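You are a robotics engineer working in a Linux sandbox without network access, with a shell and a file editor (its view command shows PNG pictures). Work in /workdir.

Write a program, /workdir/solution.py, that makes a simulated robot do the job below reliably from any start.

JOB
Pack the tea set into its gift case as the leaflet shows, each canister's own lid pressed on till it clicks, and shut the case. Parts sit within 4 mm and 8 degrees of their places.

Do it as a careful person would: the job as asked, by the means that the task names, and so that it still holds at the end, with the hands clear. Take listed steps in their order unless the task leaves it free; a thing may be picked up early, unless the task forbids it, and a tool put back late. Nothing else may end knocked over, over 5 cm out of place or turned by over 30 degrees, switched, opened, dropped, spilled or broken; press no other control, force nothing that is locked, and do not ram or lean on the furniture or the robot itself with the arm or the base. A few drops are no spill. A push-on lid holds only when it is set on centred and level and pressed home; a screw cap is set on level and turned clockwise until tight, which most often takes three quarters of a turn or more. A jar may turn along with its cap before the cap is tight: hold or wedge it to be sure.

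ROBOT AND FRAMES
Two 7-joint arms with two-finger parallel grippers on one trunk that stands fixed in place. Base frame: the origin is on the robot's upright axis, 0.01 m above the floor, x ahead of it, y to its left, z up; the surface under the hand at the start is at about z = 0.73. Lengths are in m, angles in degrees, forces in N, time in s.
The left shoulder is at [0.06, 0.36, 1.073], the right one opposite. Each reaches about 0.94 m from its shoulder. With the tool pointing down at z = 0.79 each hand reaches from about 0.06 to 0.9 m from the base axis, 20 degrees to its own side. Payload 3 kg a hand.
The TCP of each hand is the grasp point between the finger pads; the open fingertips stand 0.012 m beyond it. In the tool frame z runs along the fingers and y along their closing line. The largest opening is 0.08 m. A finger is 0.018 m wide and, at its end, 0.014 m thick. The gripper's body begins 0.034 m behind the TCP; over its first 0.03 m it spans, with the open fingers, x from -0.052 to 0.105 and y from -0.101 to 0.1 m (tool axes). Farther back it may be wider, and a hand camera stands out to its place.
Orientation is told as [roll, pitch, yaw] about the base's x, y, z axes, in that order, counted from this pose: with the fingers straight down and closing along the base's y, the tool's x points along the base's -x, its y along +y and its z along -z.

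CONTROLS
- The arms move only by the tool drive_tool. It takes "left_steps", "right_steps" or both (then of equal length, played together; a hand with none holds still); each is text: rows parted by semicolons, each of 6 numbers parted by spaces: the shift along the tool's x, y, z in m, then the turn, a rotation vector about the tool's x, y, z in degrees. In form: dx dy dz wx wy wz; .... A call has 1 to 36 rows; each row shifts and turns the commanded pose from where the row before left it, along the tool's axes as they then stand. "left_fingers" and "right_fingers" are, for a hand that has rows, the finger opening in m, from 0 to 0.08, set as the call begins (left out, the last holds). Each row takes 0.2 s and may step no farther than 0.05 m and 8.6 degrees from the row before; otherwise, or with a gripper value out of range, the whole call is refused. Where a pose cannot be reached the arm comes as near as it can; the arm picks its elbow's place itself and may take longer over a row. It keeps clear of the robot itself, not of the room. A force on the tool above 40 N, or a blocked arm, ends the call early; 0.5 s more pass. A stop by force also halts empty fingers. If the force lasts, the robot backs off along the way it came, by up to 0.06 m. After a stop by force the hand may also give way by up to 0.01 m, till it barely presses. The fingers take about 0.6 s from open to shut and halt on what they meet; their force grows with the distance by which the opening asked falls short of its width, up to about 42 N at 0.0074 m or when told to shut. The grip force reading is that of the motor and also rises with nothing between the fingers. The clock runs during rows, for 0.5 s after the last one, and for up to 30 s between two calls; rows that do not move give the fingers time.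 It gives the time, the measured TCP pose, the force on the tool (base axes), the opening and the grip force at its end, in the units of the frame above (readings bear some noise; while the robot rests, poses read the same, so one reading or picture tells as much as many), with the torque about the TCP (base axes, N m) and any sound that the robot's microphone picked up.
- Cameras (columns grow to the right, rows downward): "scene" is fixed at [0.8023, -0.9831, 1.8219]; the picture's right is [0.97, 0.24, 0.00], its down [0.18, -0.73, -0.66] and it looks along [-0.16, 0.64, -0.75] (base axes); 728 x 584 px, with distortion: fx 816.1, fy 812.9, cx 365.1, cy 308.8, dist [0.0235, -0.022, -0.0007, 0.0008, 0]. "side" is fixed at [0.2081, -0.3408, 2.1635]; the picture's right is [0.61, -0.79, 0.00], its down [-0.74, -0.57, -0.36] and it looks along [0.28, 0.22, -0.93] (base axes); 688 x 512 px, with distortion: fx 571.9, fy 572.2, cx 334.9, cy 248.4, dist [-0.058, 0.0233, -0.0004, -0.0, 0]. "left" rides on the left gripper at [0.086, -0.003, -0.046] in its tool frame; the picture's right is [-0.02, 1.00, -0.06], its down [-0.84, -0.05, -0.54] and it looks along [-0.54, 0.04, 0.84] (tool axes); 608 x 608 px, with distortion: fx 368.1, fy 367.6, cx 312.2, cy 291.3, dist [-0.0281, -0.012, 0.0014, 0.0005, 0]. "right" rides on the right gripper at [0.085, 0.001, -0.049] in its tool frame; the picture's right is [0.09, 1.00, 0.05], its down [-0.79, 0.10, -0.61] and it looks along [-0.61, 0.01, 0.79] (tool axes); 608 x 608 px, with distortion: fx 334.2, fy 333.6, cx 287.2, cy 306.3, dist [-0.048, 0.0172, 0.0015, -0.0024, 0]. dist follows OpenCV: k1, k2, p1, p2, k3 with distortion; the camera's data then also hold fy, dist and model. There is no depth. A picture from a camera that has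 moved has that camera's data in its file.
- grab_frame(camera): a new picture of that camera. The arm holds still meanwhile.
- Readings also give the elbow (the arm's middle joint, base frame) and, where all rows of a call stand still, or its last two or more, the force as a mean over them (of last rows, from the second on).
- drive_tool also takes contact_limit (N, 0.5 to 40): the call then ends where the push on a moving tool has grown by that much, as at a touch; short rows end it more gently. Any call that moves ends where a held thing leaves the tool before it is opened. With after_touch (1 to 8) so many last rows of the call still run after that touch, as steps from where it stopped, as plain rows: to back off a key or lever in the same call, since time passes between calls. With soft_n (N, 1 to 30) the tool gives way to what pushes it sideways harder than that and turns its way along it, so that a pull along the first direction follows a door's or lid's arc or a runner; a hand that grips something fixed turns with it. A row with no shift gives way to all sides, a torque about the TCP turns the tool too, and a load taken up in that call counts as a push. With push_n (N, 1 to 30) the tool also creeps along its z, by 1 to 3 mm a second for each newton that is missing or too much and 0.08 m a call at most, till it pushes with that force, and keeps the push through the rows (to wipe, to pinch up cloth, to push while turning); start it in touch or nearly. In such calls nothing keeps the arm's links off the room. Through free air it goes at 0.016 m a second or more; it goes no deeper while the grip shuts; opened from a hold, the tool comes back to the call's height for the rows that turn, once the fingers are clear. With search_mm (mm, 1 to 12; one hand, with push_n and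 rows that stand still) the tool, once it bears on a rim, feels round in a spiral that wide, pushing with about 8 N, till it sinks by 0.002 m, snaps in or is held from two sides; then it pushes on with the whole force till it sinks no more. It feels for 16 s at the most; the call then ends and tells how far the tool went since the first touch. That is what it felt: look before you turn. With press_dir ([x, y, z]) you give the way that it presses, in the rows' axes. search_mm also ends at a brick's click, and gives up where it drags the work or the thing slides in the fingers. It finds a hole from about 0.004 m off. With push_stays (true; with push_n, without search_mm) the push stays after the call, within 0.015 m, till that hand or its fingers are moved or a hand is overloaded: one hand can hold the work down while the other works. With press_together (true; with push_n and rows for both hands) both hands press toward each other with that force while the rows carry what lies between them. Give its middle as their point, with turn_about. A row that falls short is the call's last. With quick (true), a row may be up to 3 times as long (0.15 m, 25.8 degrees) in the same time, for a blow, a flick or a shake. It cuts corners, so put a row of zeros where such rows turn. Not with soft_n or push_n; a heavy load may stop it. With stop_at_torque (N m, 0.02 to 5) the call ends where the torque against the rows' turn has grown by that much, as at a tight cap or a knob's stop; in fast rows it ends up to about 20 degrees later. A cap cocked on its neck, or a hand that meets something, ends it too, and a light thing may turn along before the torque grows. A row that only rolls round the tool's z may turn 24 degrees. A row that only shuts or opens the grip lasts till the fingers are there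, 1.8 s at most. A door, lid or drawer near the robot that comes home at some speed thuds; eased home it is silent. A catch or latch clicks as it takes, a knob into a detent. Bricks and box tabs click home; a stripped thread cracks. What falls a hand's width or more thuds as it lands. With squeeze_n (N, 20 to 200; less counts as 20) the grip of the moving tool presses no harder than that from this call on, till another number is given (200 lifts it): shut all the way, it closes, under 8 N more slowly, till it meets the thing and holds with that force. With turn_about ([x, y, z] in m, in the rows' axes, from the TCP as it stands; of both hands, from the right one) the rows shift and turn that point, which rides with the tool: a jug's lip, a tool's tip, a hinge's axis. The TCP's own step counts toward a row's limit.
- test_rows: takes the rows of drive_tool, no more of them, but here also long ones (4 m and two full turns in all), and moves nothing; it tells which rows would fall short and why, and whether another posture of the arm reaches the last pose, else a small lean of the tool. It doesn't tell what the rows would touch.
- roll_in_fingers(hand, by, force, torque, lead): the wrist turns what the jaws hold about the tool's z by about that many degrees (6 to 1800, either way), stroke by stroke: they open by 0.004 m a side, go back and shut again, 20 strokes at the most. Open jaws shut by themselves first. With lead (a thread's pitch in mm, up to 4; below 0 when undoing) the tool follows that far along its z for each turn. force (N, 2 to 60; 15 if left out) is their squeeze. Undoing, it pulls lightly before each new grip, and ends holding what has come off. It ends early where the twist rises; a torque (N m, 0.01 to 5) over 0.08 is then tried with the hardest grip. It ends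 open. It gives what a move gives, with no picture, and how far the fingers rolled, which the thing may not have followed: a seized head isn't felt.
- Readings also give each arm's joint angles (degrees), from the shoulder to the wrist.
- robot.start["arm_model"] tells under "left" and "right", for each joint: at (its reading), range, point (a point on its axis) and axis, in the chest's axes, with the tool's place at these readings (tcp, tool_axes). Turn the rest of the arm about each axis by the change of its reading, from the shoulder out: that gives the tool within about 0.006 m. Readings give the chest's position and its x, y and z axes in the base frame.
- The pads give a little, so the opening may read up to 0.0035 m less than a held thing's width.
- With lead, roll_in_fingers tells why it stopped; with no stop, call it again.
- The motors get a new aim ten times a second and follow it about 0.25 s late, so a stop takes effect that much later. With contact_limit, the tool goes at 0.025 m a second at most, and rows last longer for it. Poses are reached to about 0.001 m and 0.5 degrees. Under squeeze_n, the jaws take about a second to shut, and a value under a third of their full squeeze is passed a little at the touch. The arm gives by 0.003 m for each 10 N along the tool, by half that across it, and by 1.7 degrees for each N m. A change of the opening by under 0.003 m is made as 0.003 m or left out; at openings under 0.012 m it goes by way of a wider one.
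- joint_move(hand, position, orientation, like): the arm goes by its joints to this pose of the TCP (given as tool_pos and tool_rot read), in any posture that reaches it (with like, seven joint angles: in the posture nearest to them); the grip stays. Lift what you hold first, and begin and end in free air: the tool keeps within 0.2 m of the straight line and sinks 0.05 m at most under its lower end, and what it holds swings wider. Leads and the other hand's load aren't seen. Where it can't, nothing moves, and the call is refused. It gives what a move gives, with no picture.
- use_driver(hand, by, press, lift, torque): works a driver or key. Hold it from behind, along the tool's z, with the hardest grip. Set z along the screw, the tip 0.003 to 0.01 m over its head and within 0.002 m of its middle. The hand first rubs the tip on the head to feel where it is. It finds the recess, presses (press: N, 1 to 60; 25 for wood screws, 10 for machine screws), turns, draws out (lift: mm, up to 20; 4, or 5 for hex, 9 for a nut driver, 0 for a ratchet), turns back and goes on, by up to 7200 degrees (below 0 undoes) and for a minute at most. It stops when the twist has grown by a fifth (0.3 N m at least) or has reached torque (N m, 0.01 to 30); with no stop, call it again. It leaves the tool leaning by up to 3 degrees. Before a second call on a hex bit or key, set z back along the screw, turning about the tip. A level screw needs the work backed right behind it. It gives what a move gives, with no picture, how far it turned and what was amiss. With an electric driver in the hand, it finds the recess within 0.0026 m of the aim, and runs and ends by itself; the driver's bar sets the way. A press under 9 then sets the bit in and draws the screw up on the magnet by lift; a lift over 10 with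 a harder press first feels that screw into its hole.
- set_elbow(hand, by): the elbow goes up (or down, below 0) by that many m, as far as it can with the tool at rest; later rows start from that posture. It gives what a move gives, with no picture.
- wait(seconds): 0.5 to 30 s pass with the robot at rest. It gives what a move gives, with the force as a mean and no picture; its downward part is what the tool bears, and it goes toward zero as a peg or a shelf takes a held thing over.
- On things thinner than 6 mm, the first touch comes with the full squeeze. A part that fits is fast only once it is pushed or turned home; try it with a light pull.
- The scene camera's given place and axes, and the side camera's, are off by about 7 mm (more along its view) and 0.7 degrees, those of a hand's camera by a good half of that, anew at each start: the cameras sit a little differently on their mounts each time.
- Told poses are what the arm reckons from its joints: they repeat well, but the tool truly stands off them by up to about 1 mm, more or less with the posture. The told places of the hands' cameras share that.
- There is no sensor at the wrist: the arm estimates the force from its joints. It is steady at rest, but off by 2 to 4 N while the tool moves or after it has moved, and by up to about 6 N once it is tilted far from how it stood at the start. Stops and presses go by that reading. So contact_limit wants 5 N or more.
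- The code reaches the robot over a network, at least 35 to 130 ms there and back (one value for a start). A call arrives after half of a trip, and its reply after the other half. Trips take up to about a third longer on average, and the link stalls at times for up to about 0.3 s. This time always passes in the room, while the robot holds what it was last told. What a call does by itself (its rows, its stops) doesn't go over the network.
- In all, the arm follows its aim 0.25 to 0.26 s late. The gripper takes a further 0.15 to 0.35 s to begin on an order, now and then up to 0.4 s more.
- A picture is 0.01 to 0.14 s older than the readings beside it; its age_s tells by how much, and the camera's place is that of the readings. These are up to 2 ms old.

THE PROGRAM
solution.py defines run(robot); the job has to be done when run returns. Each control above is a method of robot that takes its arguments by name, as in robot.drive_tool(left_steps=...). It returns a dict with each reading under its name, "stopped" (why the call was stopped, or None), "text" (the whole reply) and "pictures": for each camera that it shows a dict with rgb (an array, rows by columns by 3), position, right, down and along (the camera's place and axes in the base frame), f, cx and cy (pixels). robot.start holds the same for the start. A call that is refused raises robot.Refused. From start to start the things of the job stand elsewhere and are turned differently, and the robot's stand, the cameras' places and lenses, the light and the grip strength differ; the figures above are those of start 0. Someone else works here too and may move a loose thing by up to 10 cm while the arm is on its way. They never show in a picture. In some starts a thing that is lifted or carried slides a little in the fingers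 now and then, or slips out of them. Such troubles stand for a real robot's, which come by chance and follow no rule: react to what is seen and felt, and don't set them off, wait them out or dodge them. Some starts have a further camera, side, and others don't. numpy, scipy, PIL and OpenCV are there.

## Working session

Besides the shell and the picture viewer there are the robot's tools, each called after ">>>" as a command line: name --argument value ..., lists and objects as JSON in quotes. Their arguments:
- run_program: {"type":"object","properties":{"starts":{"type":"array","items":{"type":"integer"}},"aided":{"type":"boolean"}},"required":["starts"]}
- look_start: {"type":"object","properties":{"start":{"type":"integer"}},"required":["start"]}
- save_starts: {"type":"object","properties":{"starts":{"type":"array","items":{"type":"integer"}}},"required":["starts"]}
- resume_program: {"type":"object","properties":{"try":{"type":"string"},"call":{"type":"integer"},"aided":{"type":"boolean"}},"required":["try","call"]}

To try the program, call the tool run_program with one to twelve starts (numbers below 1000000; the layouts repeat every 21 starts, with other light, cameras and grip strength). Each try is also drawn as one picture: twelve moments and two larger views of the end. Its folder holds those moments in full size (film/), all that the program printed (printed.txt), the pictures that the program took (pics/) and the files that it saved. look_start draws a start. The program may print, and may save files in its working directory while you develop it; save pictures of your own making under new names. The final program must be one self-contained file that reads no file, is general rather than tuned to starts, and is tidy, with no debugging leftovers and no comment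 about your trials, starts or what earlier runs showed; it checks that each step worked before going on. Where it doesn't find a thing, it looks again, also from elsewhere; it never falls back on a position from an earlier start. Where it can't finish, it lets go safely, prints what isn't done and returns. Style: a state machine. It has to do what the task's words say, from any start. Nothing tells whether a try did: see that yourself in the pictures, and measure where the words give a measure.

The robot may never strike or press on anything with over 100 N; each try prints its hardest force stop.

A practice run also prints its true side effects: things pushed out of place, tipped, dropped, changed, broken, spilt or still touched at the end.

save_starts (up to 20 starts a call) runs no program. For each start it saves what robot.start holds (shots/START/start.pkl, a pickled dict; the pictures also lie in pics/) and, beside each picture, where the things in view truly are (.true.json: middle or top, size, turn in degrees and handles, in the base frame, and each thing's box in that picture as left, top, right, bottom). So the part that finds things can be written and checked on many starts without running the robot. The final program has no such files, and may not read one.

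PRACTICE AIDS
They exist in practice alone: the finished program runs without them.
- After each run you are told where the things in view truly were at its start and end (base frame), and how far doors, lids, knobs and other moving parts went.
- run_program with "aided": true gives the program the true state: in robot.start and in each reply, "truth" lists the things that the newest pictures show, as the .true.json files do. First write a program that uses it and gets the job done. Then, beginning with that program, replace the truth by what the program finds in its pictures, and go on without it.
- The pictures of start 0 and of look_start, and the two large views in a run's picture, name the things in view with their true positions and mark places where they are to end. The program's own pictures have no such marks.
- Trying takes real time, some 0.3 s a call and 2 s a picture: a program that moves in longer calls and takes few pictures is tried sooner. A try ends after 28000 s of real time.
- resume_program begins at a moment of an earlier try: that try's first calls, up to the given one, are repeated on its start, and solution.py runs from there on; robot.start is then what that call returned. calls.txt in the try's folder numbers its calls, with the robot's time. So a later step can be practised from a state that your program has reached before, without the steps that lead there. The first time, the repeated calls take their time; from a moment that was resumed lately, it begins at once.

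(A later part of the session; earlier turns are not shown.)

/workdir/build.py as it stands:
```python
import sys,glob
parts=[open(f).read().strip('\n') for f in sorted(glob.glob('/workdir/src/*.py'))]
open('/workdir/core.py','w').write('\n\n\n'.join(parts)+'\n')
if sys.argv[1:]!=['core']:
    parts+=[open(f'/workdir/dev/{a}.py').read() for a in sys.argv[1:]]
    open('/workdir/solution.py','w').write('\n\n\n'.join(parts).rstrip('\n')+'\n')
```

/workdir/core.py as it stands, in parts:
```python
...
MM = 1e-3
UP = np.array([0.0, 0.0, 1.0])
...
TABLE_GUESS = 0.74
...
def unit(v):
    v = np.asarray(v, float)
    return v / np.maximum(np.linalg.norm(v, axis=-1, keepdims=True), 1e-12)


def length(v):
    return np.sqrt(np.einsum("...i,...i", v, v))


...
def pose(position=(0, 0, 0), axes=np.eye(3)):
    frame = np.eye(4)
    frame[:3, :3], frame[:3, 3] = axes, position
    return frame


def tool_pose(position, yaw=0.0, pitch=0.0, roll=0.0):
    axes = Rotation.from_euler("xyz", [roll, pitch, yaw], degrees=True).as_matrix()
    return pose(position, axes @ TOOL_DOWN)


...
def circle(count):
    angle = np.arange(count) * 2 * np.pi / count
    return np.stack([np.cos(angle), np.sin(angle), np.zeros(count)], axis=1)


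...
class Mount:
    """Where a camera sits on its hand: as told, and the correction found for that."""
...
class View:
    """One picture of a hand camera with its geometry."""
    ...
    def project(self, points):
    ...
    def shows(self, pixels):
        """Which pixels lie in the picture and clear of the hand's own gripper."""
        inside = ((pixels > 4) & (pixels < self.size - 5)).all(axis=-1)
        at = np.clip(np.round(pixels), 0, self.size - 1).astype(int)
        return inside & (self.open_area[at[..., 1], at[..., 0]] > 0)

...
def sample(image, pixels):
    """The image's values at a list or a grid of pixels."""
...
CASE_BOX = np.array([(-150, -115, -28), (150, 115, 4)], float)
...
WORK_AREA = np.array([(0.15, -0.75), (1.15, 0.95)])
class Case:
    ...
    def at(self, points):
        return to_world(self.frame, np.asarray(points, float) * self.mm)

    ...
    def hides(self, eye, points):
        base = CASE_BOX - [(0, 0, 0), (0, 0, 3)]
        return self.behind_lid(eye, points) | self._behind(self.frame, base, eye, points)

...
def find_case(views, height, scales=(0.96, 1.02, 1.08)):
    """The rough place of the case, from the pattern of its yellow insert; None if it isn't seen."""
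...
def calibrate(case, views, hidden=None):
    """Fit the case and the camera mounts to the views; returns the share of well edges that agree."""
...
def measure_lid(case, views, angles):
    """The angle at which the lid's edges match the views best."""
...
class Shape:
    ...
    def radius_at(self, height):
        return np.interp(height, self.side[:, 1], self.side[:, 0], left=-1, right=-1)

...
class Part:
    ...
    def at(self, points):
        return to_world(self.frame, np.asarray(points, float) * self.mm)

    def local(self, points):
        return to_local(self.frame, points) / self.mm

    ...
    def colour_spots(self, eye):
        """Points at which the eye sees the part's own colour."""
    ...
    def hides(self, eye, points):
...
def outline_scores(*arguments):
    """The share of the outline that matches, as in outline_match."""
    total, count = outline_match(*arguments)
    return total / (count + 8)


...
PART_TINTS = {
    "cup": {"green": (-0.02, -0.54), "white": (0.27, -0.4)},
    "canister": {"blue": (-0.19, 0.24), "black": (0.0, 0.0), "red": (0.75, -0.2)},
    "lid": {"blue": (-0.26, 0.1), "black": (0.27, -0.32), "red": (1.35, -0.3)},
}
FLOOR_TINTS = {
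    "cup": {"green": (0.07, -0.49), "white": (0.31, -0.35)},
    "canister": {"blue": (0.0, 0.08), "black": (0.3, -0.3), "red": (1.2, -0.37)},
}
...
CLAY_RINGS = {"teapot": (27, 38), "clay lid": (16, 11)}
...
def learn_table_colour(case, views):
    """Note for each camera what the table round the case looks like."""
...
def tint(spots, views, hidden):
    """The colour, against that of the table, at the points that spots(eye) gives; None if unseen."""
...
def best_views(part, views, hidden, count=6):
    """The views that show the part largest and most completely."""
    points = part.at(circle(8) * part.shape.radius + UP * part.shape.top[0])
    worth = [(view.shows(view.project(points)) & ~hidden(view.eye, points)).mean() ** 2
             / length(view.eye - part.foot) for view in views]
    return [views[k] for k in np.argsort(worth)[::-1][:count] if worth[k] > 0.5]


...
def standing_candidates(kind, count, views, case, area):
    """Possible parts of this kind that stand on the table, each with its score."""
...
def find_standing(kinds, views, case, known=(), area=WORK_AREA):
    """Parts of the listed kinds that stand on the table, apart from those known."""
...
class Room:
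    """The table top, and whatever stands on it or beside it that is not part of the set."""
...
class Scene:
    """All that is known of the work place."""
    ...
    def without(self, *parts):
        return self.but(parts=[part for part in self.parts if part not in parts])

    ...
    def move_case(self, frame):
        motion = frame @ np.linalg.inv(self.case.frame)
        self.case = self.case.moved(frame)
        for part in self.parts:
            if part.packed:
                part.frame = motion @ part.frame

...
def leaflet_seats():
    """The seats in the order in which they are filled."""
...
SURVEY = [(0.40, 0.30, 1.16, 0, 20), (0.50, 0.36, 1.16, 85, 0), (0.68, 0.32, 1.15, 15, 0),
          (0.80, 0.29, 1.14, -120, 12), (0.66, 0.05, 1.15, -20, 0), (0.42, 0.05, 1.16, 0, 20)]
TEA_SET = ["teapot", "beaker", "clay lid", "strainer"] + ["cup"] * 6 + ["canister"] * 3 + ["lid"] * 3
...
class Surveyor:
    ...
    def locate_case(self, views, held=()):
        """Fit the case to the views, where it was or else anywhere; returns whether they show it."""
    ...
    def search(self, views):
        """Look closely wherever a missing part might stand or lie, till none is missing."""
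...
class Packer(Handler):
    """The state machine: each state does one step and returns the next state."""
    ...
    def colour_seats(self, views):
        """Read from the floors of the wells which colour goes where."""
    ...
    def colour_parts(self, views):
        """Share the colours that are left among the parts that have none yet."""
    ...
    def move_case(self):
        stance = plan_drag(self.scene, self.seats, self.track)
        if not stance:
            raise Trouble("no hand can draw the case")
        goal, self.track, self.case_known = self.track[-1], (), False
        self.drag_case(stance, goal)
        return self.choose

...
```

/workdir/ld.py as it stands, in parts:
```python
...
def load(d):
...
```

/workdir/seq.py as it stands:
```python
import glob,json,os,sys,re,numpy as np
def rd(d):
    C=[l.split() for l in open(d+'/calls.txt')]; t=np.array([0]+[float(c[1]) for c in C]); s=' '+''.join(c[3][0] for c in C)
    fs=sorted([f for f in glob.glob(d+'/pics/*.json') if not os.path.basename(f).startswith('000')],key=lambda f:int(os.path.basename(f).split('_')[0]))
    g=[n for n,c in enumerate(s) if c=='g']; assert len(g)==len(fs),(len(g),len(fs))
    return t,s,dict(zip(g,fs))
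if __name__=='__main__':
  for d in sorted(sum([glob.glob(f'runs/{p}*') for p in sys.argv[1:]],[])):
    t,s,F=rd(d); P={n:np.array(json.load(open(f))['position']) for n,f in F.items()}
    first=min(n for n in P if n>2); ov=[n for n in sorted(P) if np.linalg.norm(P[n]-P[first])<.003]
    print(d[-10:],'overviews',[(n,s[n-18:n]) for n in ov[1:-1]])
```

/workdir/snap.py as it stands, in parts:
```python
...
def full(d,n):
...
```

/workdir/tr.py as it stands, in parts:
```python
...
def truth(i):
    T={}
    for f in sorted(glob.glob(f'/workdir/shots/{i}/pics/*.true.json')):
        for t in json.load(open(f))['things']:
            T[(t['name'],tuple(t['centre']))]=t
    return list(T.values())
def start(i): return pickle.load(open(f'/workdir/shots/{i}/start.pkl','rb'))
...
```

```bash
cd /workdir && cat > t10.py <<'EOF'
"""Offline redo of a first survey from an unaided run's pictures: python3 t10.py runs/040_start95 [first call]"""
import sys, json, pickle, re, numpy as np
from PIL import Image
import seq
from core import *
def pic(f):
    p=json.load(open(f)); p['rgb']=np.array(Image.open(f[:-5]+'.png').convert('RGB')); return p
class Fake:
    class Refused(Exception): pass
    def __init__(s,d):
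        s.t,s.s,s.F=seq.rd(d)
        n=int(re.search(r'start(\d+)',d).group(1))
        s.start=pickle.load(open(f'shots/{n}/start.pkl','rb'))
    def grab_frame(s,camera):
        return {'pictures':{camera:pic(s.F[1 if camera=='left' else 2])}}
def setup(d):
    r=Fake(d); p=Packer(r)
    def V(n):
        f=r.F[n]; h=p.hands[0 if 'left' in f.split('/')[-1] else 1]
        v=View(pic(f),h.mount,0.08); v.n=n; return v
    return r,p,V
def first(r,p,V,start=3):
    ns=[n for n in sorted(r.F) if n>=start]
    views=[V(n) for n in ns[:12]]
    case=find_case(views,TABLE_GUESS-CASE_BOX[0,2]*MM); calibrate(case,views)
    case.lid_angle=measure_lid(case,views,np.arange(85,135,0.5))
    learn_table_colour(case,views)
    p.scene=Scene(p.hands,case,Room(views,case,[]))
    views+=[V(n) for n in ns[12:20]]
    p.locate_case(views)
    case=copy.copy(p.scene.case); calibrate(case,views,p.scene.parts_hide); p.scene.move_case(case.frame); p.scene.case=case
    return views,ns[20:]
if __name__=='__main__':
    r,p,V=setup(sys.argv[1])
    views,rest=first(r,p,V,int(sys.argv[2]) if len(sys.argv)>2 else 3)
    print('table',[h.mount.table_colour for h in p.hands])
    p.colour_seats(views); print([(s.kind,s.colour) for s in p.seats])
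    p.scene.parts=find_standing(TEA_SET,views,p.scene.case)
    p.scene.room=Room(views,p.scene.case,p.scene.parts)
    p.colour_parts(views)
    for q in p.scene.parts:
        print(q,np.round(q.foot,3),np.round(tint(q.colour_spots,views,p.scene.without(q).hides),2), round(outline_scores(q,best_views(q,views,p.scene.case.hides),p.scene.case.hides)[0],2))
EOF
python3 build.py core; python3 t10.py runs/040_start95; python3 t10.py runs/040_start95 268; md5sum solution.py bak/final_v2.py
```

```text
table [array([-0.17181952,  0.34618676], dtype=float32), array([-0.17905356,  0.22344697], dtype=float32)]
[('beaker', None), ('teapot', None), ('strainer', None), ('clay lid', None), ('cup', 'white'), ('cup', 'white'), ('cup', 'white'), ('cup', 'green'), ('cup', 'green'), ('cup', 'green'), ('canister', 'red'), ('canister', 'black'), ('canister', 'blue'), ('lid', 'red'), ('lid', 'black'), ('lid', 'blue')]
red lid [ 0.772 -0.04   0.747] [ 1.31 -1.22] 0.86
blue lid [0.799 0.081 0.748] [ 0.25 -0.36] 0.82
red canister [0.661 0.059 0.749] [ 0.68 -0.03] 0.72
blue canister [ 0.603 -0.081  0.749] [-0.24  0.17] 0.72
white cup [0.822 0.347 0.748] [ 0.27 -0.41] 0.69
black lid [0.48  0.021 0.747] [ 0.63 -0.7 ] 0.69
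strainer [0.667 0.603 0.748] [ 0.24 -0.37] 0.68
white cup [0.754 0.486 0.748] [ 0.26 -0.41] 0.67
green cup [0.546 0.097 0.748] [-0.04 -0.58] 0.6
beaker [0.847 0.249 0.748] [-0.08 -0.62] 0.6
black canister [0.926 0.257 0.748] [-0.02 -0.08] 0.59
white cup [0.543 0.564 0.748] [ 0.27 -0.41] 0.58
green cup [0.849 0.44  0.748] [-0.03 -0.58] 0.53
green cup [0.274 0.532 0.748] [-0.03 -0.59] 0.51
table [array([-0.1729765,  0.3461957], dtype=float32), array([-0.1783438 ,  0.22190014], dtype=float32)]
[('beaker', None), ('teapot', None), ('strainer', None), ('clay lid', None), ('cup', 'white'), ('cup', 'white'), ('cup', 'white'), ('cup', 'green'), ('cup', 'green'), ('cup', 'green'), ('canister', 'red'), ('canister', 'black'), ('canister', 'blue'), ('lid', 'red'), ('lid', 'black'), ('lid', 'blue')]
red lid [ 0.772 -0.04   0.747] [ 1.31 -1.22] 0.86
blue lid [0.799 0.081 0.748] [ 0.25 -0.36] 0.81
red canister [0.661 0.059 0.749] [ 0.68 -0.03] 0.73
blue canister [ 0.603 -0.081  0.749] [-0.23  0.17] 0.72
white cup [0.822 0.347 0.748] [ 0.27 -0.41] 0.7
black lid [0.48  0.021 0.747] [ 0.63 -0.7 ] 0.69
strainer [0.667 0.603 0.748] [ 0.23 -0.37] 0.68
white cup [0.754 0.486 0.748] [ 0.26 -0.4 ] 0.67
beaker [0.847 0.249 0.748] [-0.08 -0.62] 0.6
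green cup [0.546 0.097 0.748] [-0.04 -0.58] 0.59
white cup [0.543 0.564 0.748] [ 0.27 -0.41] 0.59
black canister [0.926 0.257 0.748] [-0.03 -0.08] 0.58
green cup [0.85  0.44  0.748] [-0.03 -0.58] 0.53
green cup [0.274 0.532 0.748] [-0.03 -0.59] 0.5
a09cb0df1316b2ec706708ddee0d2323  solution.py
a09cb0df1316b2ec706708ddee0d2323  bak/final_v2.py
```

View /workdir/runs/040_start95/pics/020_left.png

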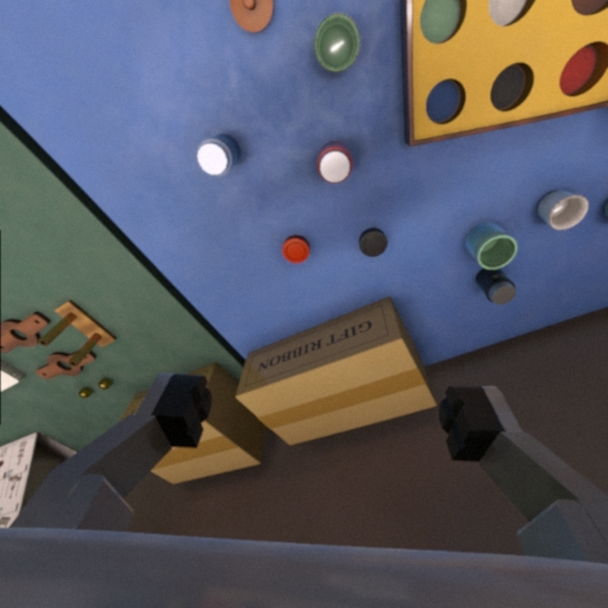

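```bash
cd /workdir; mkdir -p bak/c9 && cp src/* bak/c9/; ls shots | sort -n | tr '\n' ' '; echo; ls runs | awk -F_start '{print $2":"$1}' | sort -n | tr '\n' ' '; cat tr.py; df -h . | tail -1
```

```text
0 1 2 3 4 5 6 7 8 9 10 11 12 13 14 15 16 17 18 19 21 22 23 24 25 26 27 30 31 32 33 38 39 40 42 43 44 46 54 63 95 
0:002 0:011 0:019 1:005 1:011 1:013 1:014 1:015 1:016 2:009 2:011 2:015 2:016 3:011 3:016 4:005 4:011 4:016 5:011 5:017 6:008 6:011 6:017 7:011 7:017 8:011 8:017 9:011 9:017 10:007 10:012 10:017 11:008 11:010 11:017 12:005 12:012 12:017 13:012 13:018 14:012 14:018 15:012 15:018 16:012 16:019 17:012 17:019 18:012 18:019 19:012 19:019 20:028 21:004 21:006 24:008 33:008 43:020 44:020 45:020 46:020 47:020 48:020 49:022 50:022 51:022 52:022 53:022 54:022 55:024 56:024 57:024 58:024 58:026 60:025 61:025 64:025 65:025 65:026 66:027 67:027 68:027 69:027 70:027 71:027 72:028 73:028 74:028 75:028 76:028 77:029 78:029 78:030 78:031 78:032 78:033 78:034 78:035 78:036 78:037 78:038 79:029 81:029 82:029 83:039 84:029 85:029 86:029 87:039 88:039 89:039 90:039 91:039 92:040 93:040 94:040 95:040 96:040 97:040 import json,glob,pickle,numpy as np
def truth(i):
    T={}
    for f in sorted(glob.glob(f'/workdir/shots/{i}/pics/*.true.json')):
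        for t in json.load(open(f))['things']:
            T[(t['name'],tuple(t['centre']))]=t
    return list(T.values())
def start(i): return pickle.load(open(f'/workdir/shots/{i}/start.pkl','rb'))
import cv2
def G(run,name):
    r=pickle.load(open(glob.glob(f'/workdir/runs/{run:03d}_*')[0]+f'/g_{name}.pkl','rb')); return r
def P(run,name): return list(G(run,name)['pictures'].values())[0]
def bgr(p,g=0.75,flip=True):
    im=(255*(p['rgb'][...,::-1]/255.)**g).astype(np.uint8)
    return np.ascontiguousarray(im[::-1,::-1] if flip else im)
/dev/vda        252G  9.4G   72G  12% /
```

```bash
cd /workdir && sed -n 1,75p src/65_scene.py; python3 -c "
import tr
for i in (11,32,95,1,22,43):
    print(i,sorted((t['name'],round(t['centre'][0],2),round(t['centre'][1],2)) for t in tr.truth(i) if 'lid' in t['name'] or 'canis' in t['name']))
print(sorted(set(t['name'] for t in tr.truth(95))))
"
```

```text
# ---------------------------------------------------------------- free space

JOINT_LEVERS = np.array([0.7, 0.7, 0.45, 0.5, 0.2, 0.22, 0.11])


class Scene:
    """All that is known of the work place."""

    def __init__(self, hands, case, room, parts=()):
        self.hands, self.case, self.room, self.parts = hands, case, room, list(parts)

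    def but(self, **changes):
        other = copy.copy(self)
        vars(other).update(changes)
        return other

    def without(self, *parts):
        return self.but(parts=[part for part in self.parts if part not in parts])

    def with_case_at(self, frame):
        """The scene as it would be with the case, and all in it, moved."""
        motion = frame @ np.linalg.inv(self.case.frame)
        return self.but(case=self.case.moved(frame),
                        parts=[part.moved(motion @ part.frame) if part.packed else part for part in self.parts])

    def move_case(self, frame):
        motion = frame @ np.linalg.inv(self.case.frame)
        self.case = self.case.moved(frame)
        for part in self.parts:
            if part.packed:
                part.frame = motion @ part.frame

    def parts_hide(self, eye, points):
        return np.any([nothing_hides(eye, points), *(part.hides(eye, points) for part in self.parts)], axis=0)

    def hides(self, eye, points):
        return self.case.hides(eye, points) | self.parts_hide(eye, points)

    def crowds(self, part, allowed):
        """Whether the part would reach into the table, the foam or another thing by more than is allowed."""
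        core = part.at([(0, 0, height) for height in np.linspace(0.3, 0.7, 3) * part.shape.height])
        gaps = [self.case.base_distance(core + 0.01 * UP), *(other.distance(core) for other in self.parts)]
        to_tall_things = self.room.distance(np.append(part.middle[:2], self.case.table + 0.08))
        return (part.lowest < self.case.table - allowed or np.min(gaps, axis=0).max() < -allowed
                or to_tall_things < 0.008 or any(length(part.middle - other.middle) < 0.019 for other in self.parts))

    def settle(self, part):
        """Put the part exactly upright if it stands on the table or in a well, and on the table if it lies there."""
        floor = self.case.well_floors()[0, 2] if self.case.under(part.foot) else self.case.table
        standing = part.moved(pose([*part.crown[:2], floor], turn("z", heading(part.frame[:, 0]))))
        if part.tilt < 12 and -0.006 < (part.crown - standing.crown)[2] < 0.003:
            part.frame = standing.frame
        elif abs(part.lowest - self.case.table) < 0.004:
            part.frame = shifted(part.frame, UP * (self.case.table - part.lowest))

    def ground(self, points):
        """The height of the table or the insert under each point."""
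        return np.where(self.case.under(points), self.case.state[2], self.case.table)

    def distance(self, points):
        nearest = np.minimum(self.case.distance(points), self.room.distance(points))
        for part in self.parts:
            near = length(points - part.foot) < 0.16
            if near.any():
                nearest[near] = np.minimum(nearest[near], part.distance(points[near]))
        return nearest

    def clearance(self, hand, joints, opening, targets=None, load=None):
        """The narrowest gap round the arm in each posture.

        With a list of targets the fingers may touch these and the ground; with no opening they are left out.
        """
        tools, links = hand.arm.forward(joints)
        (body, body_radii), (fingers, finger_radii) = gripper_spheres(opening, hand.mount)
        arm, arm_radii = hand.arm.spheres(links)
11 [('black canister lid', 0.8, 0.08), ('black tea canister', 0.93, 0.26), ('blue tea canister', 0.6, -0.08), ('red canister lid', 0.77, -0.04), ('red tea canister', 0.66, 0.06), ('small clay lid', 0.48, 0.02)]
32 [('black canister lid', 0.8, 0.08), ('black tea canister', 0.93, 0.26), ('blue tea canister', 0.6, -0.08), ('red canister lid', 0.77, -0.04), ('red tea canister', 0.66, 0.06), ('small clay lid', 0.48, 0.02)]
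95 [('black canister lid', 0.8, 0.08), ('black tea canister', 0.93, 0.26), ('blue tea canister', 0.6, -0.08), ('red canister lid', 0.77, -0.04), ('red tea canister', 0.66, 0.06), ('small clay lid', 0.48, 0.02)]
1 [('black canister lid', 0.84, 0.04), ('black tea canister', 0.57, 0.51), ('blue tea canister', 0.57, 0.66), ('red canister lid', 0.39, -0.09), ('red tea canister', 0.6, -0.2), ('small clay lid', 0.51, 0.44)]
22 [('black canister lid', 0.84, 0.04), ('black tea canister', 0.57, 0.51), ('blue tea canister', 0.57, 0.66), ('red canister lid', 0.39, -0.09), ('red tea canister', 0.6, -0.2), ('small clay lid', 0.51, 0.44)]
43 [('black canister lid', 0.84, 0.04), ('black tea canister', 0.57, 0.51), ('blue tea canister', 0.57, 0.66), ('red canister lid', 0.39, -0.09), ('red tea canister', 0.6, -0.2), ('small clay lid', 0.51, 0.44)]
['black canister lid', 'black tea canister', 'blue tea canister', 'green serving beaker', 'green tasting cup', 'red canister lid', 'red tea canister', 'small clay lid', 'small clay teapot', 'tea strainer', 'white tasting cup', 'wooden gift case']
```

```bash
cd /workdir && mkdir -p cache && cat > sv.py <<'EOF'
"""Cache of first surveys of all runs: sv.load(start) -> views, case"""
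import sys, json, pickle, re, glob, os, numpy as np
from PIL import Image
import seq, tr
from core import *
def pic(f):
    p=json.load(open(f)); p['rgb']=np.array(Image.open(f[:-5]+'.png').convert('RGB')); return p
def runs():
    R={}
    for d in sorted(glob.glob('runs/*')):
        k,n=map(int,re.search(r'(\d+)_start(\d+)',d).groups())
        if k>=16 and n not in R and not 30<=k<=38: R[n]=d
    return R
def side(f): return 'left' if 'left' in os.path.basename(f) else 'right'
def make(n,d):
    t,s,F=seq.rd(d); fs=[F[k] for k in sorted(F)][2:22]; mounts={}
    for f in fs:
        if side(f) not in mounts:
            x,y,z,yaw,pitch=SURVEY[0]; sg=1 if side(f)=='left' else -1
            mounts[side(f)]=Mount(json.load(open(f)),tool_pose((x,sg*y,z),sg*yaw,pitch))
    assert all(length(m.told[:3,3]-(0.086,0,-0.047))<0.02 for m in mounts.values()),[m.told for m in mounts.values()]
    views=[View(pic(f),mounts[side(f)],0.08) for f in fs[:12]]
    case=find_case(views,TABLE_GUESS-CASE_BOX[0,2]*MM); calibrate(case,views)
    case.lid_angle=measure_lid(case,views,np.arange(85,135,0.5))
    learn_table_colour(case,views)
    views+=[View(pic(f),mounts[side(f)],0.08) for f in fs[12:]]
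    calibrate(case,views)
    pickle.dump((fs,{k:vars(m) for k,m in mounts.items()},vars(case)),open(f'cache/{n}.pkl','wb'))
def load(n):
    fs,ms,cv=pickle.load(open(f'cache/{n}.pkl','rb')); mounts={}
    for k,v in ms.items(): mounts[k]=Mount.__new__(Mount); vars(mounts[k]).update(v)
    case=Case.__new__(Case); vars(case).update(cv)
    return [View(pic(f),mounts[side(f)],0.08) for f in fs],case
NAMES={'black canister lid':'black lid','black tea canister':'black canister','blue tea canister':'blue canister','green serving beaker':'beaker','green tasting cup':'green cup','red canister lid':'red lid','red tea canister':'red canister','small clay lid':'clay lid','small clay teapot':'teapot','tea strainer':'strainer','white tasting cup':'white cup','blue canister lid':'blue lid'}
def truth(n): return [(NAMES[t['name']],np.array(t['centre'])) for t in tr.truth(n%21) if t['name'] in NAMES]
def starts(): return sorted(int(os.path.basename(f)[:-4]) for f in glob.glob('cache/[0-9]*.pkl'))
def job(a):
    try: make(*a)
    except Exception as e: print(a,repr(e)[:200])
if __name__=='__main__':
    from multiprocessing import Pool
    cv2.setNumThreads(1)
    Pool(2).map(job,[(n,d) for n,d in runs().items() if not os.path.exists(f'cache/{n}.pkl')],1)
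EOF
export OMP_NUM_THREADS=1 OPENBLAS_NUM_THREADS=1; time python3 sv.py; ls cache | wc -l
```

```text
72
real	8m6.352s
user	15m35.160s
sys	0m14.993s
```

>>> save_starts --starts '[20]'

```text
shots/20: start.pkl, pics/000_scene.true.json, pics/000_right.true.json, pics/000_left.true.json, pics/000_side.true.json
```

```bash
cd /workdir && cat > t11.py <<'EOF'
"""All standing candidates of each cached survey, with scores and colours."""
import sv, pickle, os, sys
from core import *
import core
def job(n):
    views,case=sv.load(n); out=[]
    for kind in dict.fromkeys(TEA_SET):
        for score,part in standing_candidates(kind,TEA_SET.count(kind)+8,views,case,WORK_AREA):
            out.append((kind,score,part.frame))
    pickle.dump(out,open(f'cache/c{n}.pkl','wb'))
if __name__=='__main__':
    from multiprocessing import Pool
    cv2.setNumThreads(1)
    Pool(2).map(job,[n for n in sv.starts() if not os.path.exists(f'cache/c{n}.pkl')],1)
EOF
export OMP_NUM_THREADS=1 OPENBLAS_NUM_THREADS=1; time python3 t11.py; ls cache | wc -l
```

```text
144
real	6m16.551s
user	11m8.697s
sys	1m14.584s
```

```bash
cd /workdir && cat > t12.py <<'EOF'
import sv, pickle, collections
from core import *
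C={n:pickle.load(open(f'cache/c{n}.pkl','rb')) for n in sv.starts()}
# blue lid truth: best unexplained 'lid' candidate, by layout
T={}
for L in range(21):
    t=sv.truth(L)
    if not any(a=='blue lid' for a,_ in t):
        c=[(s,f[:3,3]) for n in C if n%21==L for k,s,f in C[n] if k=='lid' and all(length((f[:3,3]-p)[:2])>.03 for _,p in t)]
        t.append(('blue lid',max(c,key=lambda a:a[0])[1]))
    assert len(t)==16,(L,len(t))
    T[L]=t
pickle.dump(T,open('cache/truth.pkl','wb'))
def kind(a): return a if a=='clay lid' else a.split()[-1]
rows=collections.defaultdict(list); false=[]
for n in C:
    for a,p in T[n%21]:
        near=[(s,k,length((f[:3,3]-p)[:2])) for k,s,f in C[n] if length((f[:3,3]-p)[:2])<.03]
        own=max([s for s,k,d in near if k==kind(a) and d<(.006 if a!='teapot' else .012)],default=0)
        oth=max([(s,k) for s,k,d in near if k!=kind(a)],default=(0,''))
        rows[a].append((round(own-oth[0],2),n,round(own,2),oth[1]))
    false+=[(round(s,2),n,k) for k,s,f in C[n] if all(length((f[:3,3]-p)[:2])>.035 for _,p in T[n%21])]
for a,r in rows.items():
    print(a,'median margin',np.median([x[0] for x in r]),[tuple(map(str,x)) for x in sorted(r)[:6]]); print('     lowest own',[(float(x[2]),x[1]) for x in sorted(r,key=lambda x:x[2])[:8]])
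print(sorted(false)[::-1][:10])
EOF
python3 t12.py | sed "s/'//g; s/np.float64//g"
```

```text
teapot median margin 0.18 [(-0.31, 95, 0, beaker), (-0.28, 11, 0, beaker), (-0.23, 53, 0, canister), (0.11, 54, 0.59, cup), (0.11, 91, 0.52, cup), (0.12, 17, 0.52, cup)]
     lowest own [(0.0, 11), (0.0, 53), (0.0, 95), (0.48, 9), (0.48, 64), (0.48, 74), (0.48, 88), (0.49, 13)]
clay lid median margin 0.05 [(-0.06, 95, 0.62, lid), (-0.04, 15, 0.58, lid), (-0.04, 57, 0.62, lid), (-0.04, 75, 0.63, lid), (-0.03, 53, 0.55, lid), (-0.03, 83, 0.62, lid)]
     lowest own [(0.5, 84), (0.52, 0), (0.54, 65), (0.55, 53), (0.56, 73), (0.57, 44), (0.57, 50), (0.57, 70)]
beaker median margin 0.36 [(0.23, 81, 0.5, canister), (0.23, 96, 0.57, canister), (0.24, 54, 0.61, canister), (0.25, 75, 0.61, cup), (0.26, 50, 0.56, canister), (0.26, 74, 0.58, cup)]
     lowest own [(0.46, 18), (0.47, 60), (0.5, 81), (0.52, 0), (0.55, 9), (0.55, 14), (0.56, 49), (0.56, 50)]
strainer median margin 0.42 [(0.22, 14, 0.66, cup), (0.25, 9, 0.61, cup), (0.27, 79, 0.63, lid), (0.3, 16, 0.59, lid), (0.3, 17, 0.61, cup), (0.3, 72, 0.7, cup)]
     lowest own [(0.59, 16), (0.61, 9), (0.61, 17), (0.63, 49), (0.63, 79), (0.66, 14), (0.66, 53), (0.66, 70)]
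white cup median margin 0.42 [(0.18, 54, 0.56, strainer), (0.19, 54, 0.64, strainer), (0.21, 9, 0.58, canister), (0.21, 10, 0.53, canister), (0.21, 17, 0.58, strainer), (0.21, 50, 0.52, canister)]
     lowest own [(0.46, 7), (0.46, 76), (0.46, 91), (0.48, 5), (0.49, 53), (0.49, 76), (0.49, 97), (0.5, 49)]
green cup median margin 0.48 [(-0.36, 1, 0, beaker), (0, 64, 0, ), (0.01, 85, 0.62, canister), (0.06, 79, 0.46, canister), (0.12, 43, 0.47, beaker), (0.13, 13, 0.52, strainer)]
     lowest own [(0.0, 1), (0.0, 64), (0.42, 65), (0.43, 5), (0.44, 16), (0.45, 5), (0.45, 65), (0.45, 68)]
red canister median margin 0.43 [(0.26, 3, 0.57, beaker), (0.26, 66, 0.58, beaker), (0.27, 87, 0.55, beaker), (0.28, 45, 0.57, beaker), (0.29, 72, 0.73, cup), (0.3, 20, 0.66, beaker)]
     lowest own [(0.52, 50), (0.54, 68), (0.55, 87), (0.57, 3), (0.57, 45), (0.58, 5), (0.58, 8), (0.58, 47)]
black canister median margin 0.43 [(0.28, 54, 0.69, lid), (0.28, 87, 0.57, beaker), (0.3, 93, 0.65, beaker), (0.31, 9, 0.6, beaker), (0.31, 53, 0.56, beaker), (0.31, 72, 0.66, beaker)]
     lowest own [(0.56, 53), (0.57, 87), (0.58, 74), (0.59, 95), (0.6, 9), (0.61, 3), (0.61, 45), (0.62, 43)]
blue canister median margin 0.65 [(0.31, 43, 0.6, lid), (0.33, 9, 0.65, beaker), (0.37, 51, 0.68, beaker), (0.37, 72, 0.71, beaker), (0.37, 93, 0.72, beaker), (0.38, 85, 0.65, beaker)]
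     lowest own [(0.59, 64), (0.6, 43), (0.61, 77), (0.61, 82), (0.64, 90), (0.65, 9), (0.65, 17), (0.65, 57)]
red lid median margin 0.45 [(0.36, 54, 0.81, clay lid), (0.38, 79, 0.74, clay lid), (0.39, 95, 0.86, clay lid), (0.4, 16, 0.76, clay lid), (0.4, 61, 0.76, clay lid), (0.41, 6, 0.87, clay lid)]
     lowest own [(0.72, 82), (0.73, 19), (0.74, 79), (0.75, 58), (0.76, 16), (0.76, 61), (0.77, 78), (0.78, 57)]
black lid median margin 0.725 [(0.31, 55, 0.65, clay lid), (0.32, 96, 0.72, clay lid), (0.34, 87, 0.77, clay lid), (0.35, 67, 0.73, clay lid), (0.38, 2, 0.72, clay lid), (0.39, 15, 0.75, clay lid)]
     lowest own [(0.65, 55), (0.65, 97), (0.67, 78), (0.7, 76), (0.7, 88), (0.71, 4), (0.71, 13), (0.71, 44)]
blue lid median margin 0.68 [(0.56, 61, 0.56, ), (0.57, 96, 0.57, ), (0.58, 12, 0.58, ), (0.58, 78, 0.58, ), (0.59, 81, 0.59, ), (0.59, 94, 0.59, )]
     lowest own [(0.56, 61), (0.57, 96), (0.58, 12), (0.58, 78), (0.59, 81), (0.59, 94), (0.6, 8), (0.6, 60)]
[((0.19), 90, canister), ((0.18), 52, beaker), ((0.17), 73, canister), ((0.17), 1, canister), ((0.16), 73, beaker), ((0.15), 94, beaker), ((0.14), 61, canister), ((0.13), 61, canister), ((0.13), 52, canister), ((0.13), 9, canister)]
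```

```bash
cd /workdir && cat > t13.py <<'EOF'
import sv, pickle, os
from core import *
T=pickle.load(open('cache/truth.pkl','rb'))
def kind(a): return a if a=='clay lid' else a.split()[-1]
def job(n):
    views,case=sv.load(n); C=pickle.load(open(f'cache/c{n}.pkl','rb')); parts=[]
    for a,p in T[n%21]:
        own=[(s,f) for k,s,f in C if k==kind(a) and length((f[:3,3]-p)[:2])<.012]
        if own: q=Part(kind(a),max(own,key=lambda x:x[0])[1],case.mm); q.name=a; parts.append(q)
    sc=Scene([],case,None,parts); out=[]
    for q in parts:
        sp=q.colour_spots
        if q.kind in CLAY_RINGS:
            r,z=CLAY_RINGS[q.kind]; sp=lambda eye:q.at(circle(24)*r+UP*z)
        out.append((q.name,tint(sp,views,sc.without(q).hides),tint(sp,views[:12],sc.without(q).hides)))
    seats=[s for s in leaflet_seats() if s.kind in FLOOR_TINTS]
    for s,c in zip(seats,['white']*3+['green']*3+['red','black','blue']):
        t=tint(lambda eye: case.at(s.spot + 8 * circle(12)),[view for view in views if unit(view.eye - case.at(s.spot))[2] > 0.85], case.behind_lid)
        out.append(('floor '+c,t,t))
    return n,(out,[m.table_colour for m in dict.fromkeys(v.mount for v in views)])
if __name__=='__main__':
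    from multiprocessing import Pool
    cv2.setNumThreads(1)
    pickle.dump(dict(Pool(2).map(job,sv.starts(),1)),open('cache/tints.pkl','wb'))
EOF
export OMP_NUM_THREADS=1 OPENBLAS_NUM_THREADS=1; time python3 t13.py
cat > t14.py <<'EOF'
import pickle,numpy as np,cv2,collections
D=pickle.load(open('cache/tints.pkl','rb'))
col={'red':(0,0,255),'blue':(255,0,0),'black':(0,0,0),'white':(160,160,160),'green':(0,160,0),'clay':(0,140,255),'teapot':(0,200,200)}
ims=[]
for sel in (lambda a:a.endswith('lid') or a=='teapot',lambda a:a.endswith('canister') or a.endswith('cup'),lambda a:a.startswith('floor')):
    im=np.full((560,520,3),255,np.uint8); P=lambda t:(int(130+t[0]*200),int(160-t[1]*200))
    for g in np.arange(-2,2.1,.5): cv2.line(im,P((g,-2)),P((g,2)),(220,)*3 if g else (120,)*3); cv2.line(im,P((-2,g)),P((2,g)),(220,)*3 if g else (120,)*3)
    for n,(o,tc) in D.items():
        for a,t,t12 in o:
            if sel(a):
                if t is None: print(n,a,'unseen'); continue
                c=next(v for k,v in col.items() if k in a); cv2.circle(im,P(t),2,c,-1)
                if t12 is not None: cv2.circle(im,P(t12),2,c,1)
                else: print(n,a,'unseen in 12')
    ims.append(im)
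cv2.imwrite('view/tints.png',np.hstack(ims))
S=collections.defaultdict(list)
for n,(o,tc) in D.items():
    for a,t,_ in o:
        if t is not None:S[a].append(t)
    S['table']+=tc
for a,v in S.items(): v=np.array(v); print(f'{a:15}',np.median(v,0).round(2),v.std(0).round(2),v.min(0).round(2),v.max(0).round(2))
EOF
python3 t14.py
```

```text
teapot          [ 0.72 -0.47] [0.07 0.13] [ 0.55 -0.82] [ 0.91 -0.14]
clay lid        [ 0.68 -0.5 ] [0.09 0.15] [ 0.53 -0.81] [ 0.89 -0.22]
beaker          [-0.04 -0.54] [0.07 0.07] [-0.21 -0.66] [ 0.14 -0.35]
strainer        [ 0.25 -0.32] [0.07 0.06] [ 0.15 -0.45] [ 0.43 -0.16]
white cup       [ 0.27 -0.38] [0.07 0.06] [ 0.16 -0.52] [ 0.48 -0.24]
green cup       [-0.04 -0.52] [0.08 0.08] [-0.18 -0.69] [ 0.17 -0.33]
red canister    [ 0.76 -0.04] [0.15 0.12] [ 0.43 -0.38] [1.1  0.22]
black canister  [-0. -0.] [0.08 0.09] [-0.15 -0.31] [0.23 0.19]
blue canister   [-0.19  0.23] [0.1  0.09] [-0.5   0.03] [0.03 0.44]
red lid         [ 1.36 -0.41] [0.22 0.41] [ 0.88 -1.91] [1.98 0.19]
black lid       [ 0.27 -0.31] [0.06 0.07] [ 0.16 -0.43] [ 0.42 -0.15]
blue lid        [-0.15  0.16] [0.1  0.07] [-0.38  0.  ] [0.13 0.31]
floor white     [ 0.27 -0.38] [0.07 0.07] [ 0.17 -0.51] [ 0.43 -0.21]
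floor green     [ 0.04 -0.5 ] [0.07 0.07] [-0.1  -0.62] [ 0.22 -0.3 ]
floor red       [ 1.15 -0.39] [0.11 0.26] [ 0.9  -1.07] [1.41 0.14]
floor black     [ 0.27 -0.33] [0.07 0.07] [ 0.17 -0.44] [ 0.42 -0.16]
floor blue      [0.   0.07] [0.07 0.07] [-0.16 -0.09] [0.19 0.26]
table           [-0.19  0.23] [0.09 0.07] [-0.42  0.06] [-0.   0.4]
real	0m37.711s
user	1m4.870s
sys	0m9.188s
```

View /workdir/view/tints.png

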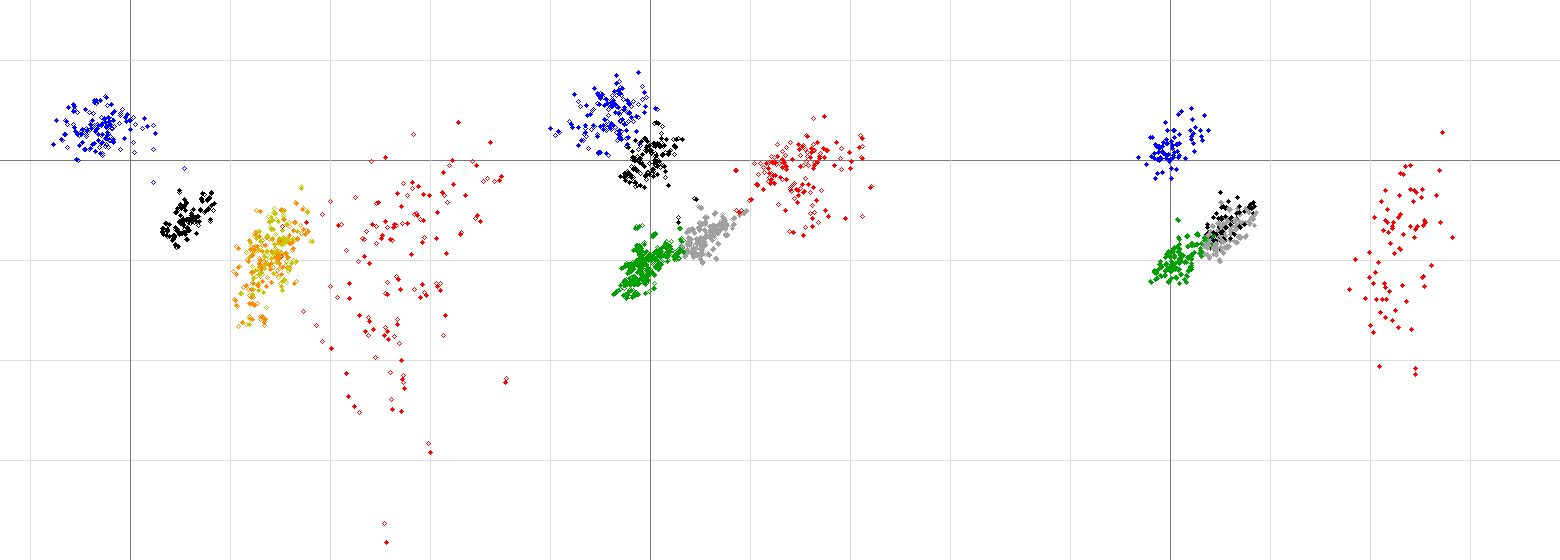

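```bash
cd /workdir && cat > t15.py <<'EOF'
import pickle,itertools
from core import *
D=pickle.load(open('cache/tints.pkl','rb'))
for col,lab in ((1,'20 views'),(2,'12 views')):
  for kind,typ in PART_TINTS.items():
    M=[]
    for n,(o,_) in D.items():
        P=[(r[0].split()[0],r[col]) for r in o if r[0].endswith(' '+kind) and r[0]!='clay lid']
        for (a,ta),(b,tb) in itertools.combinations(P,2):
            if a!=b:
                d=np.array(typ[a])-typ[b]; M.append((round(float((ta-tb)@d/(d@d)),2),n,a,b))
    print(lab,kind,sorted(M)[:5])
EOF
python3 t15.py
```

```text
20 views cup [(0.22, 71, 'white', 'green'), (0.28, 92, 'white', 'green'), (0.31, 71, 'white', 'green'), (0.32, 70, 'white', 'green'), (0.32, 71, 'white', 'green')]
20 views canister [(0.54, 65, 'black', 'blue'), (0.57, 44, 'black', 'blue'), (0.57, 86, 'black', 'blue'), (0.59, 60, 'black', 'blue'), (0.63, 2, 'black', 'blue')]
20 views lid [(0.64, 54, 'red', 'black'), (0.69, 18, 'black', 'blue'), (0.7, 54, 'red', 'blue'), (0.71, 72, 'black', 'blue'), (0.71, 85, 'red', 'black')]
12 views cup [(0.21, 71, 'white', 'green'), (0.25, 92, 'white', 'green'), (0.28, 71, 'white', 'green'), (0.29, 70, 'white', 'green'), (0.31, 70, 'white', 'green')]
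12 views canister [(0.6, 13, 'black', 'blue'), (0.63, 52, 'red', 'blue'), (0.64, 52, 'red', 'black'), (0.65, 58, 'red', 'blue'), (0.66, 8, 'black', 'blue')]
12 views lid [(0.28, 18, 'black', 'blue'), (0.37, 81, 'black', 'blue'), (0.45, 85, 'red', 'black'), (0.5, 18, 'red', 'blue'), (0.52, 43, 'red', 'black')]
```

```bash
cd /workdir && python3 -c "
import pickle,numpy as np
D=pickle.load(open('cache/tints.pkl','rb'))
for n in (71,92,70,95):
    print(n,[(a[:1] if 'cup' in a else 'F'+a[6],*t.round(2).tolist()) for a,t,_ in D[n][0] if 'cup' in a or a in('floor white','floor green')].__repr__().replace('0000000','')[:900] if 0 else ' '.join(f'{a[:1] if \"cup\" in a else \"F\"+a[6]}({t[0]:.2f},{t[1]:.2f})' for a,t,_ in D[n][0] if 'cup' in a or a in('floor white','floor green')))
d=np.array([np.mean([t for a,t,_ in D[n][0] if a=='white cup'],0)-np.mean([t for a,t,_ in D[n][0] if a=='green cup'],0) for n in D]); print(d.mean(0),d.std(0),d.min(0),d.max(0))
d=np.array([np.mean([t for a,t,_ in D[n][0] if a=='floor white'],0)-np.mean([t for a,t,_ in D[n][0] if a=='floor green'],0) for n in D]); print(d.mean(0),d.std(0),d.min(0),d.max(0))
"
```

```text
71 w(0.29,-0.47) w(0.29,-0.47) w(0.26,-0.47) g(-0.03,-0.62) g(0.17,-0.46) g(-0.02,-0.62) Fw(0.26,-0.44) Fw(0.26,-0.44) Fw(0.28,-0.44) Fg(0.08,-0.58) Fg(0.06,-0.57) Fg(0.05,-0.57)
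92 w(0.20,-0.46) w(0.19,-0.47) w(0.18,-0.48) g(-0.15,-0.63) g(0.09,-0.51) g(-0.15,-0.63) Fw(0.18,-0.43) Fw(0.20,-0.43) Fw(0.20,-0.43) Fg(-0.05,-0.58) Fg(-0.04,-0.58) Fg(-0.04,-0.58)
70 w(0.27,-0.41) w(0.27,-0.43) w(0.27,-0.44) g(-0.05,-0.54) g(-0.05,-0.54) g(0.15,-0.44) Fw(0.28,-0.38) Fw(0.28,-0.38) Fw(0.28,-0.38) Fg(0.08,-0.51) Fg(0.07,-0.51) Fg(0.08,-0.51)
95 w(0.27,-0.41) w(0.27,-0.41) w(0.26,-0.41) g(-0.03,-0.59) g(-0.04,-0.58) g(-0.03,-0.59) Fw(0.27,-0.41) Fw(0.27,-0.41) Fw(0.27,-0.41) Fg(0.02,-0.55) Fg(0.02,-0.55) Fg(0.02,-0.54)
[0.30388567 0.14578219] [0.03544208 0.04024224] [0.23704423 0.07679906] [0.390858   0.22480193]
[0.23406585 0.12730253] [0.02088398 0.03050596] [0.18969604 0.07051563] [0.29393607 0.21281068]
```

```bash
cd /workdir && cat > t16.py <<'EOF'
import sv,pickle,sys
from core import *
T=pickle.load(open('cache/truth.pkl','rb'))
rows=[]
for n,k in ((71,1),(70,2),(92,1)):
    views,case=sv.load(n); p=[p for a,p in T[n%21] if a=='green cup'][k]; q=Part('cup',pose([*p[:2],case.table]),case.mm); print(p)
    r=[]
    for v in views:
        pts=q.colour_spots(v.eye); px=v.project(pts); seen=v.shows(px)&~case.hides(v.eye,pts)
        if seen.any():
            c=v.project(q.crown); h=v.focal[0]*.04/length(v.eye-q.crown)
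            g=np.stack(np.meshgrid(np.linspace(-h,h,100),np.linspace(-h,h,100)),-1)+c
            r.append(sample(v.rgb,g)[...,::-1].astype(np.uint8))
    rows.append(np.hstack((r+[r[0]*0]*14)[:14]))
cv2.imwrite('view/cups.png',np.vstack(rows))
EOF
python3 t16.py
```

```text
[0.878 0.059 0.756]
[0.861 0.006 0.751]
[0.878 0.059 0.756]
```

View /workdir/view/cups.png

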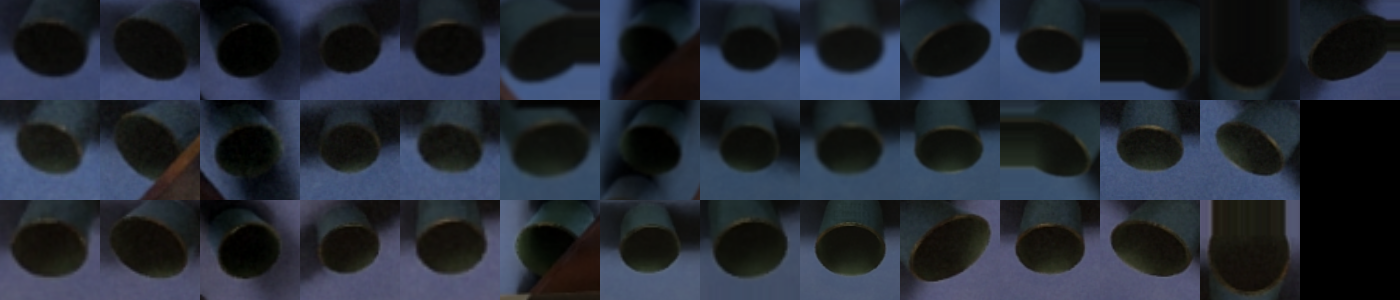

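```bash
cd /workdir; cat > t17.py <<'EOF'
import sv, pickle, os
from core import *
T=pickle.load(open('cache/truth.pkl','rb'))
def kind(a): return a if a=='clay lid' else a.split()[-1]
def job(n):
    views,case=sv.load(n); C=pickle.load(open(f'cache/c{n}.pkl','rb')); parts=[]
    for a,p in T[n%21]:
        own=[(s,f) for k,s,f in C if k==kind(a) and length((f[:3,3]-p)[:2])<.012]
        if own: q=Part(kind(a),max(own,key=lambda x:x[0])[1],case.mm); q.name=a; parts.append(q)
    sc=Scene([],case,None,parts); out=[]; ring=circle(24)
    for q in parts:
        if q.kind not in('cup','lid','canister'): continue
        def near(eye): return ring[ring @ unit(q.local(eye) * (1, 1, 0)) > 0.5]
        def wall(eye,zs): 
            p=q.at(np.vstack([near(eye)*q.shape.radius_at(z)+UP*z for z in zs])); return p[:len(p)*(length(unit(q.local(eye))[:2]) > 0.3)]
        H=q.shape.height
        spots={'in':lambda eye:q.at(np.vstack([ring*r for r in (5,11)])+UP*H),'wall':lambda eye:wall(eye,H*np.array([.35,.55,.72])),'around':lambda eye:q.at(ring*45)}
        F={}
        for k,sp in spots.items():
            cs=[]
            for v in views:
                p=sp(v.eye); px=v.project(p); seen=v.shows(px)&~(sc if k=='around' else sc.without(q)).hides(v.eye,p)
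                c=sample(v.rgb,px[seen]); cs.append(np.hstack([c,np.tile(v.mount.table_colour,(len(c),1))]))
            F[k]=np.vstack(cs)
        out.append((q.name,F))
    return n,out
if __name__=='__main__':
    from multiprocessing import Pool
    cv2.setNumThreads(1)
    pickle.dump(dict(Pool(2).map(job,sv.starts(),1)),open('cache/raw.pkl','wb'))
EOF
export OMP_NUM_THREADS=1 OPENBLAS_NUM_THREADS=1; python3 t17.py
cat > t18.py <<'EOF'
import pickle,numpy as np,cv2
D=pickle.load(open('cache/raw.pkl','rb'))
def ch(c,o=6): return np.median(np.log((c[:,0:3:2]+o)/(c[:,1:2]+o))-c[:,3:],0)
def br(c): return np.log(np.median(c[:,:3].mean(1))+6)
feats=[lambda F:ch(F['in']),lambda F:ch(F['wall']),lambda F:(ch(F['in'])[0],ch(F['wall'])[0]),lambda F:(ch(F['in'])[0],.5*(br(F['wall'])-br(F['around'])))]
ims=[]
for f in feats:
    im=np.full((380,380,3),255,np.uint8); P=lambda t:(int(260+t[0]*400),int(130-t[1]*400))
    for g in np.arange(-1,1.1,.25): cv2.line(im,P((g,-2)),P((g,2)),(220,)*3 if g else (120,)*3); cv2.line(im,P((-2,g)),P((2,g)),(220,)*3 if g else (120,)*3)
    for n,o in D.items():
        o=[(a,F) for a,F in o if 'cup' in a and len(F['wall'])]
        w=np.median([f(F) for a,F in o if a=='white cup'],0)
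        for a,F in o: cv2.circle(im,P(np.array(f(F))-w),2,(0,160,0) if 'green' in a else (200,0,200),-1)
    im[:,-1]=0; ims.append(im)
print([(n,a) for n,o in D.items() for a,F in o if not len(F['wall'])])
cv2.imwrite('view/tints.png',np.hstack(ims))
EOF
python3 t18.py
```

```text
[]
```

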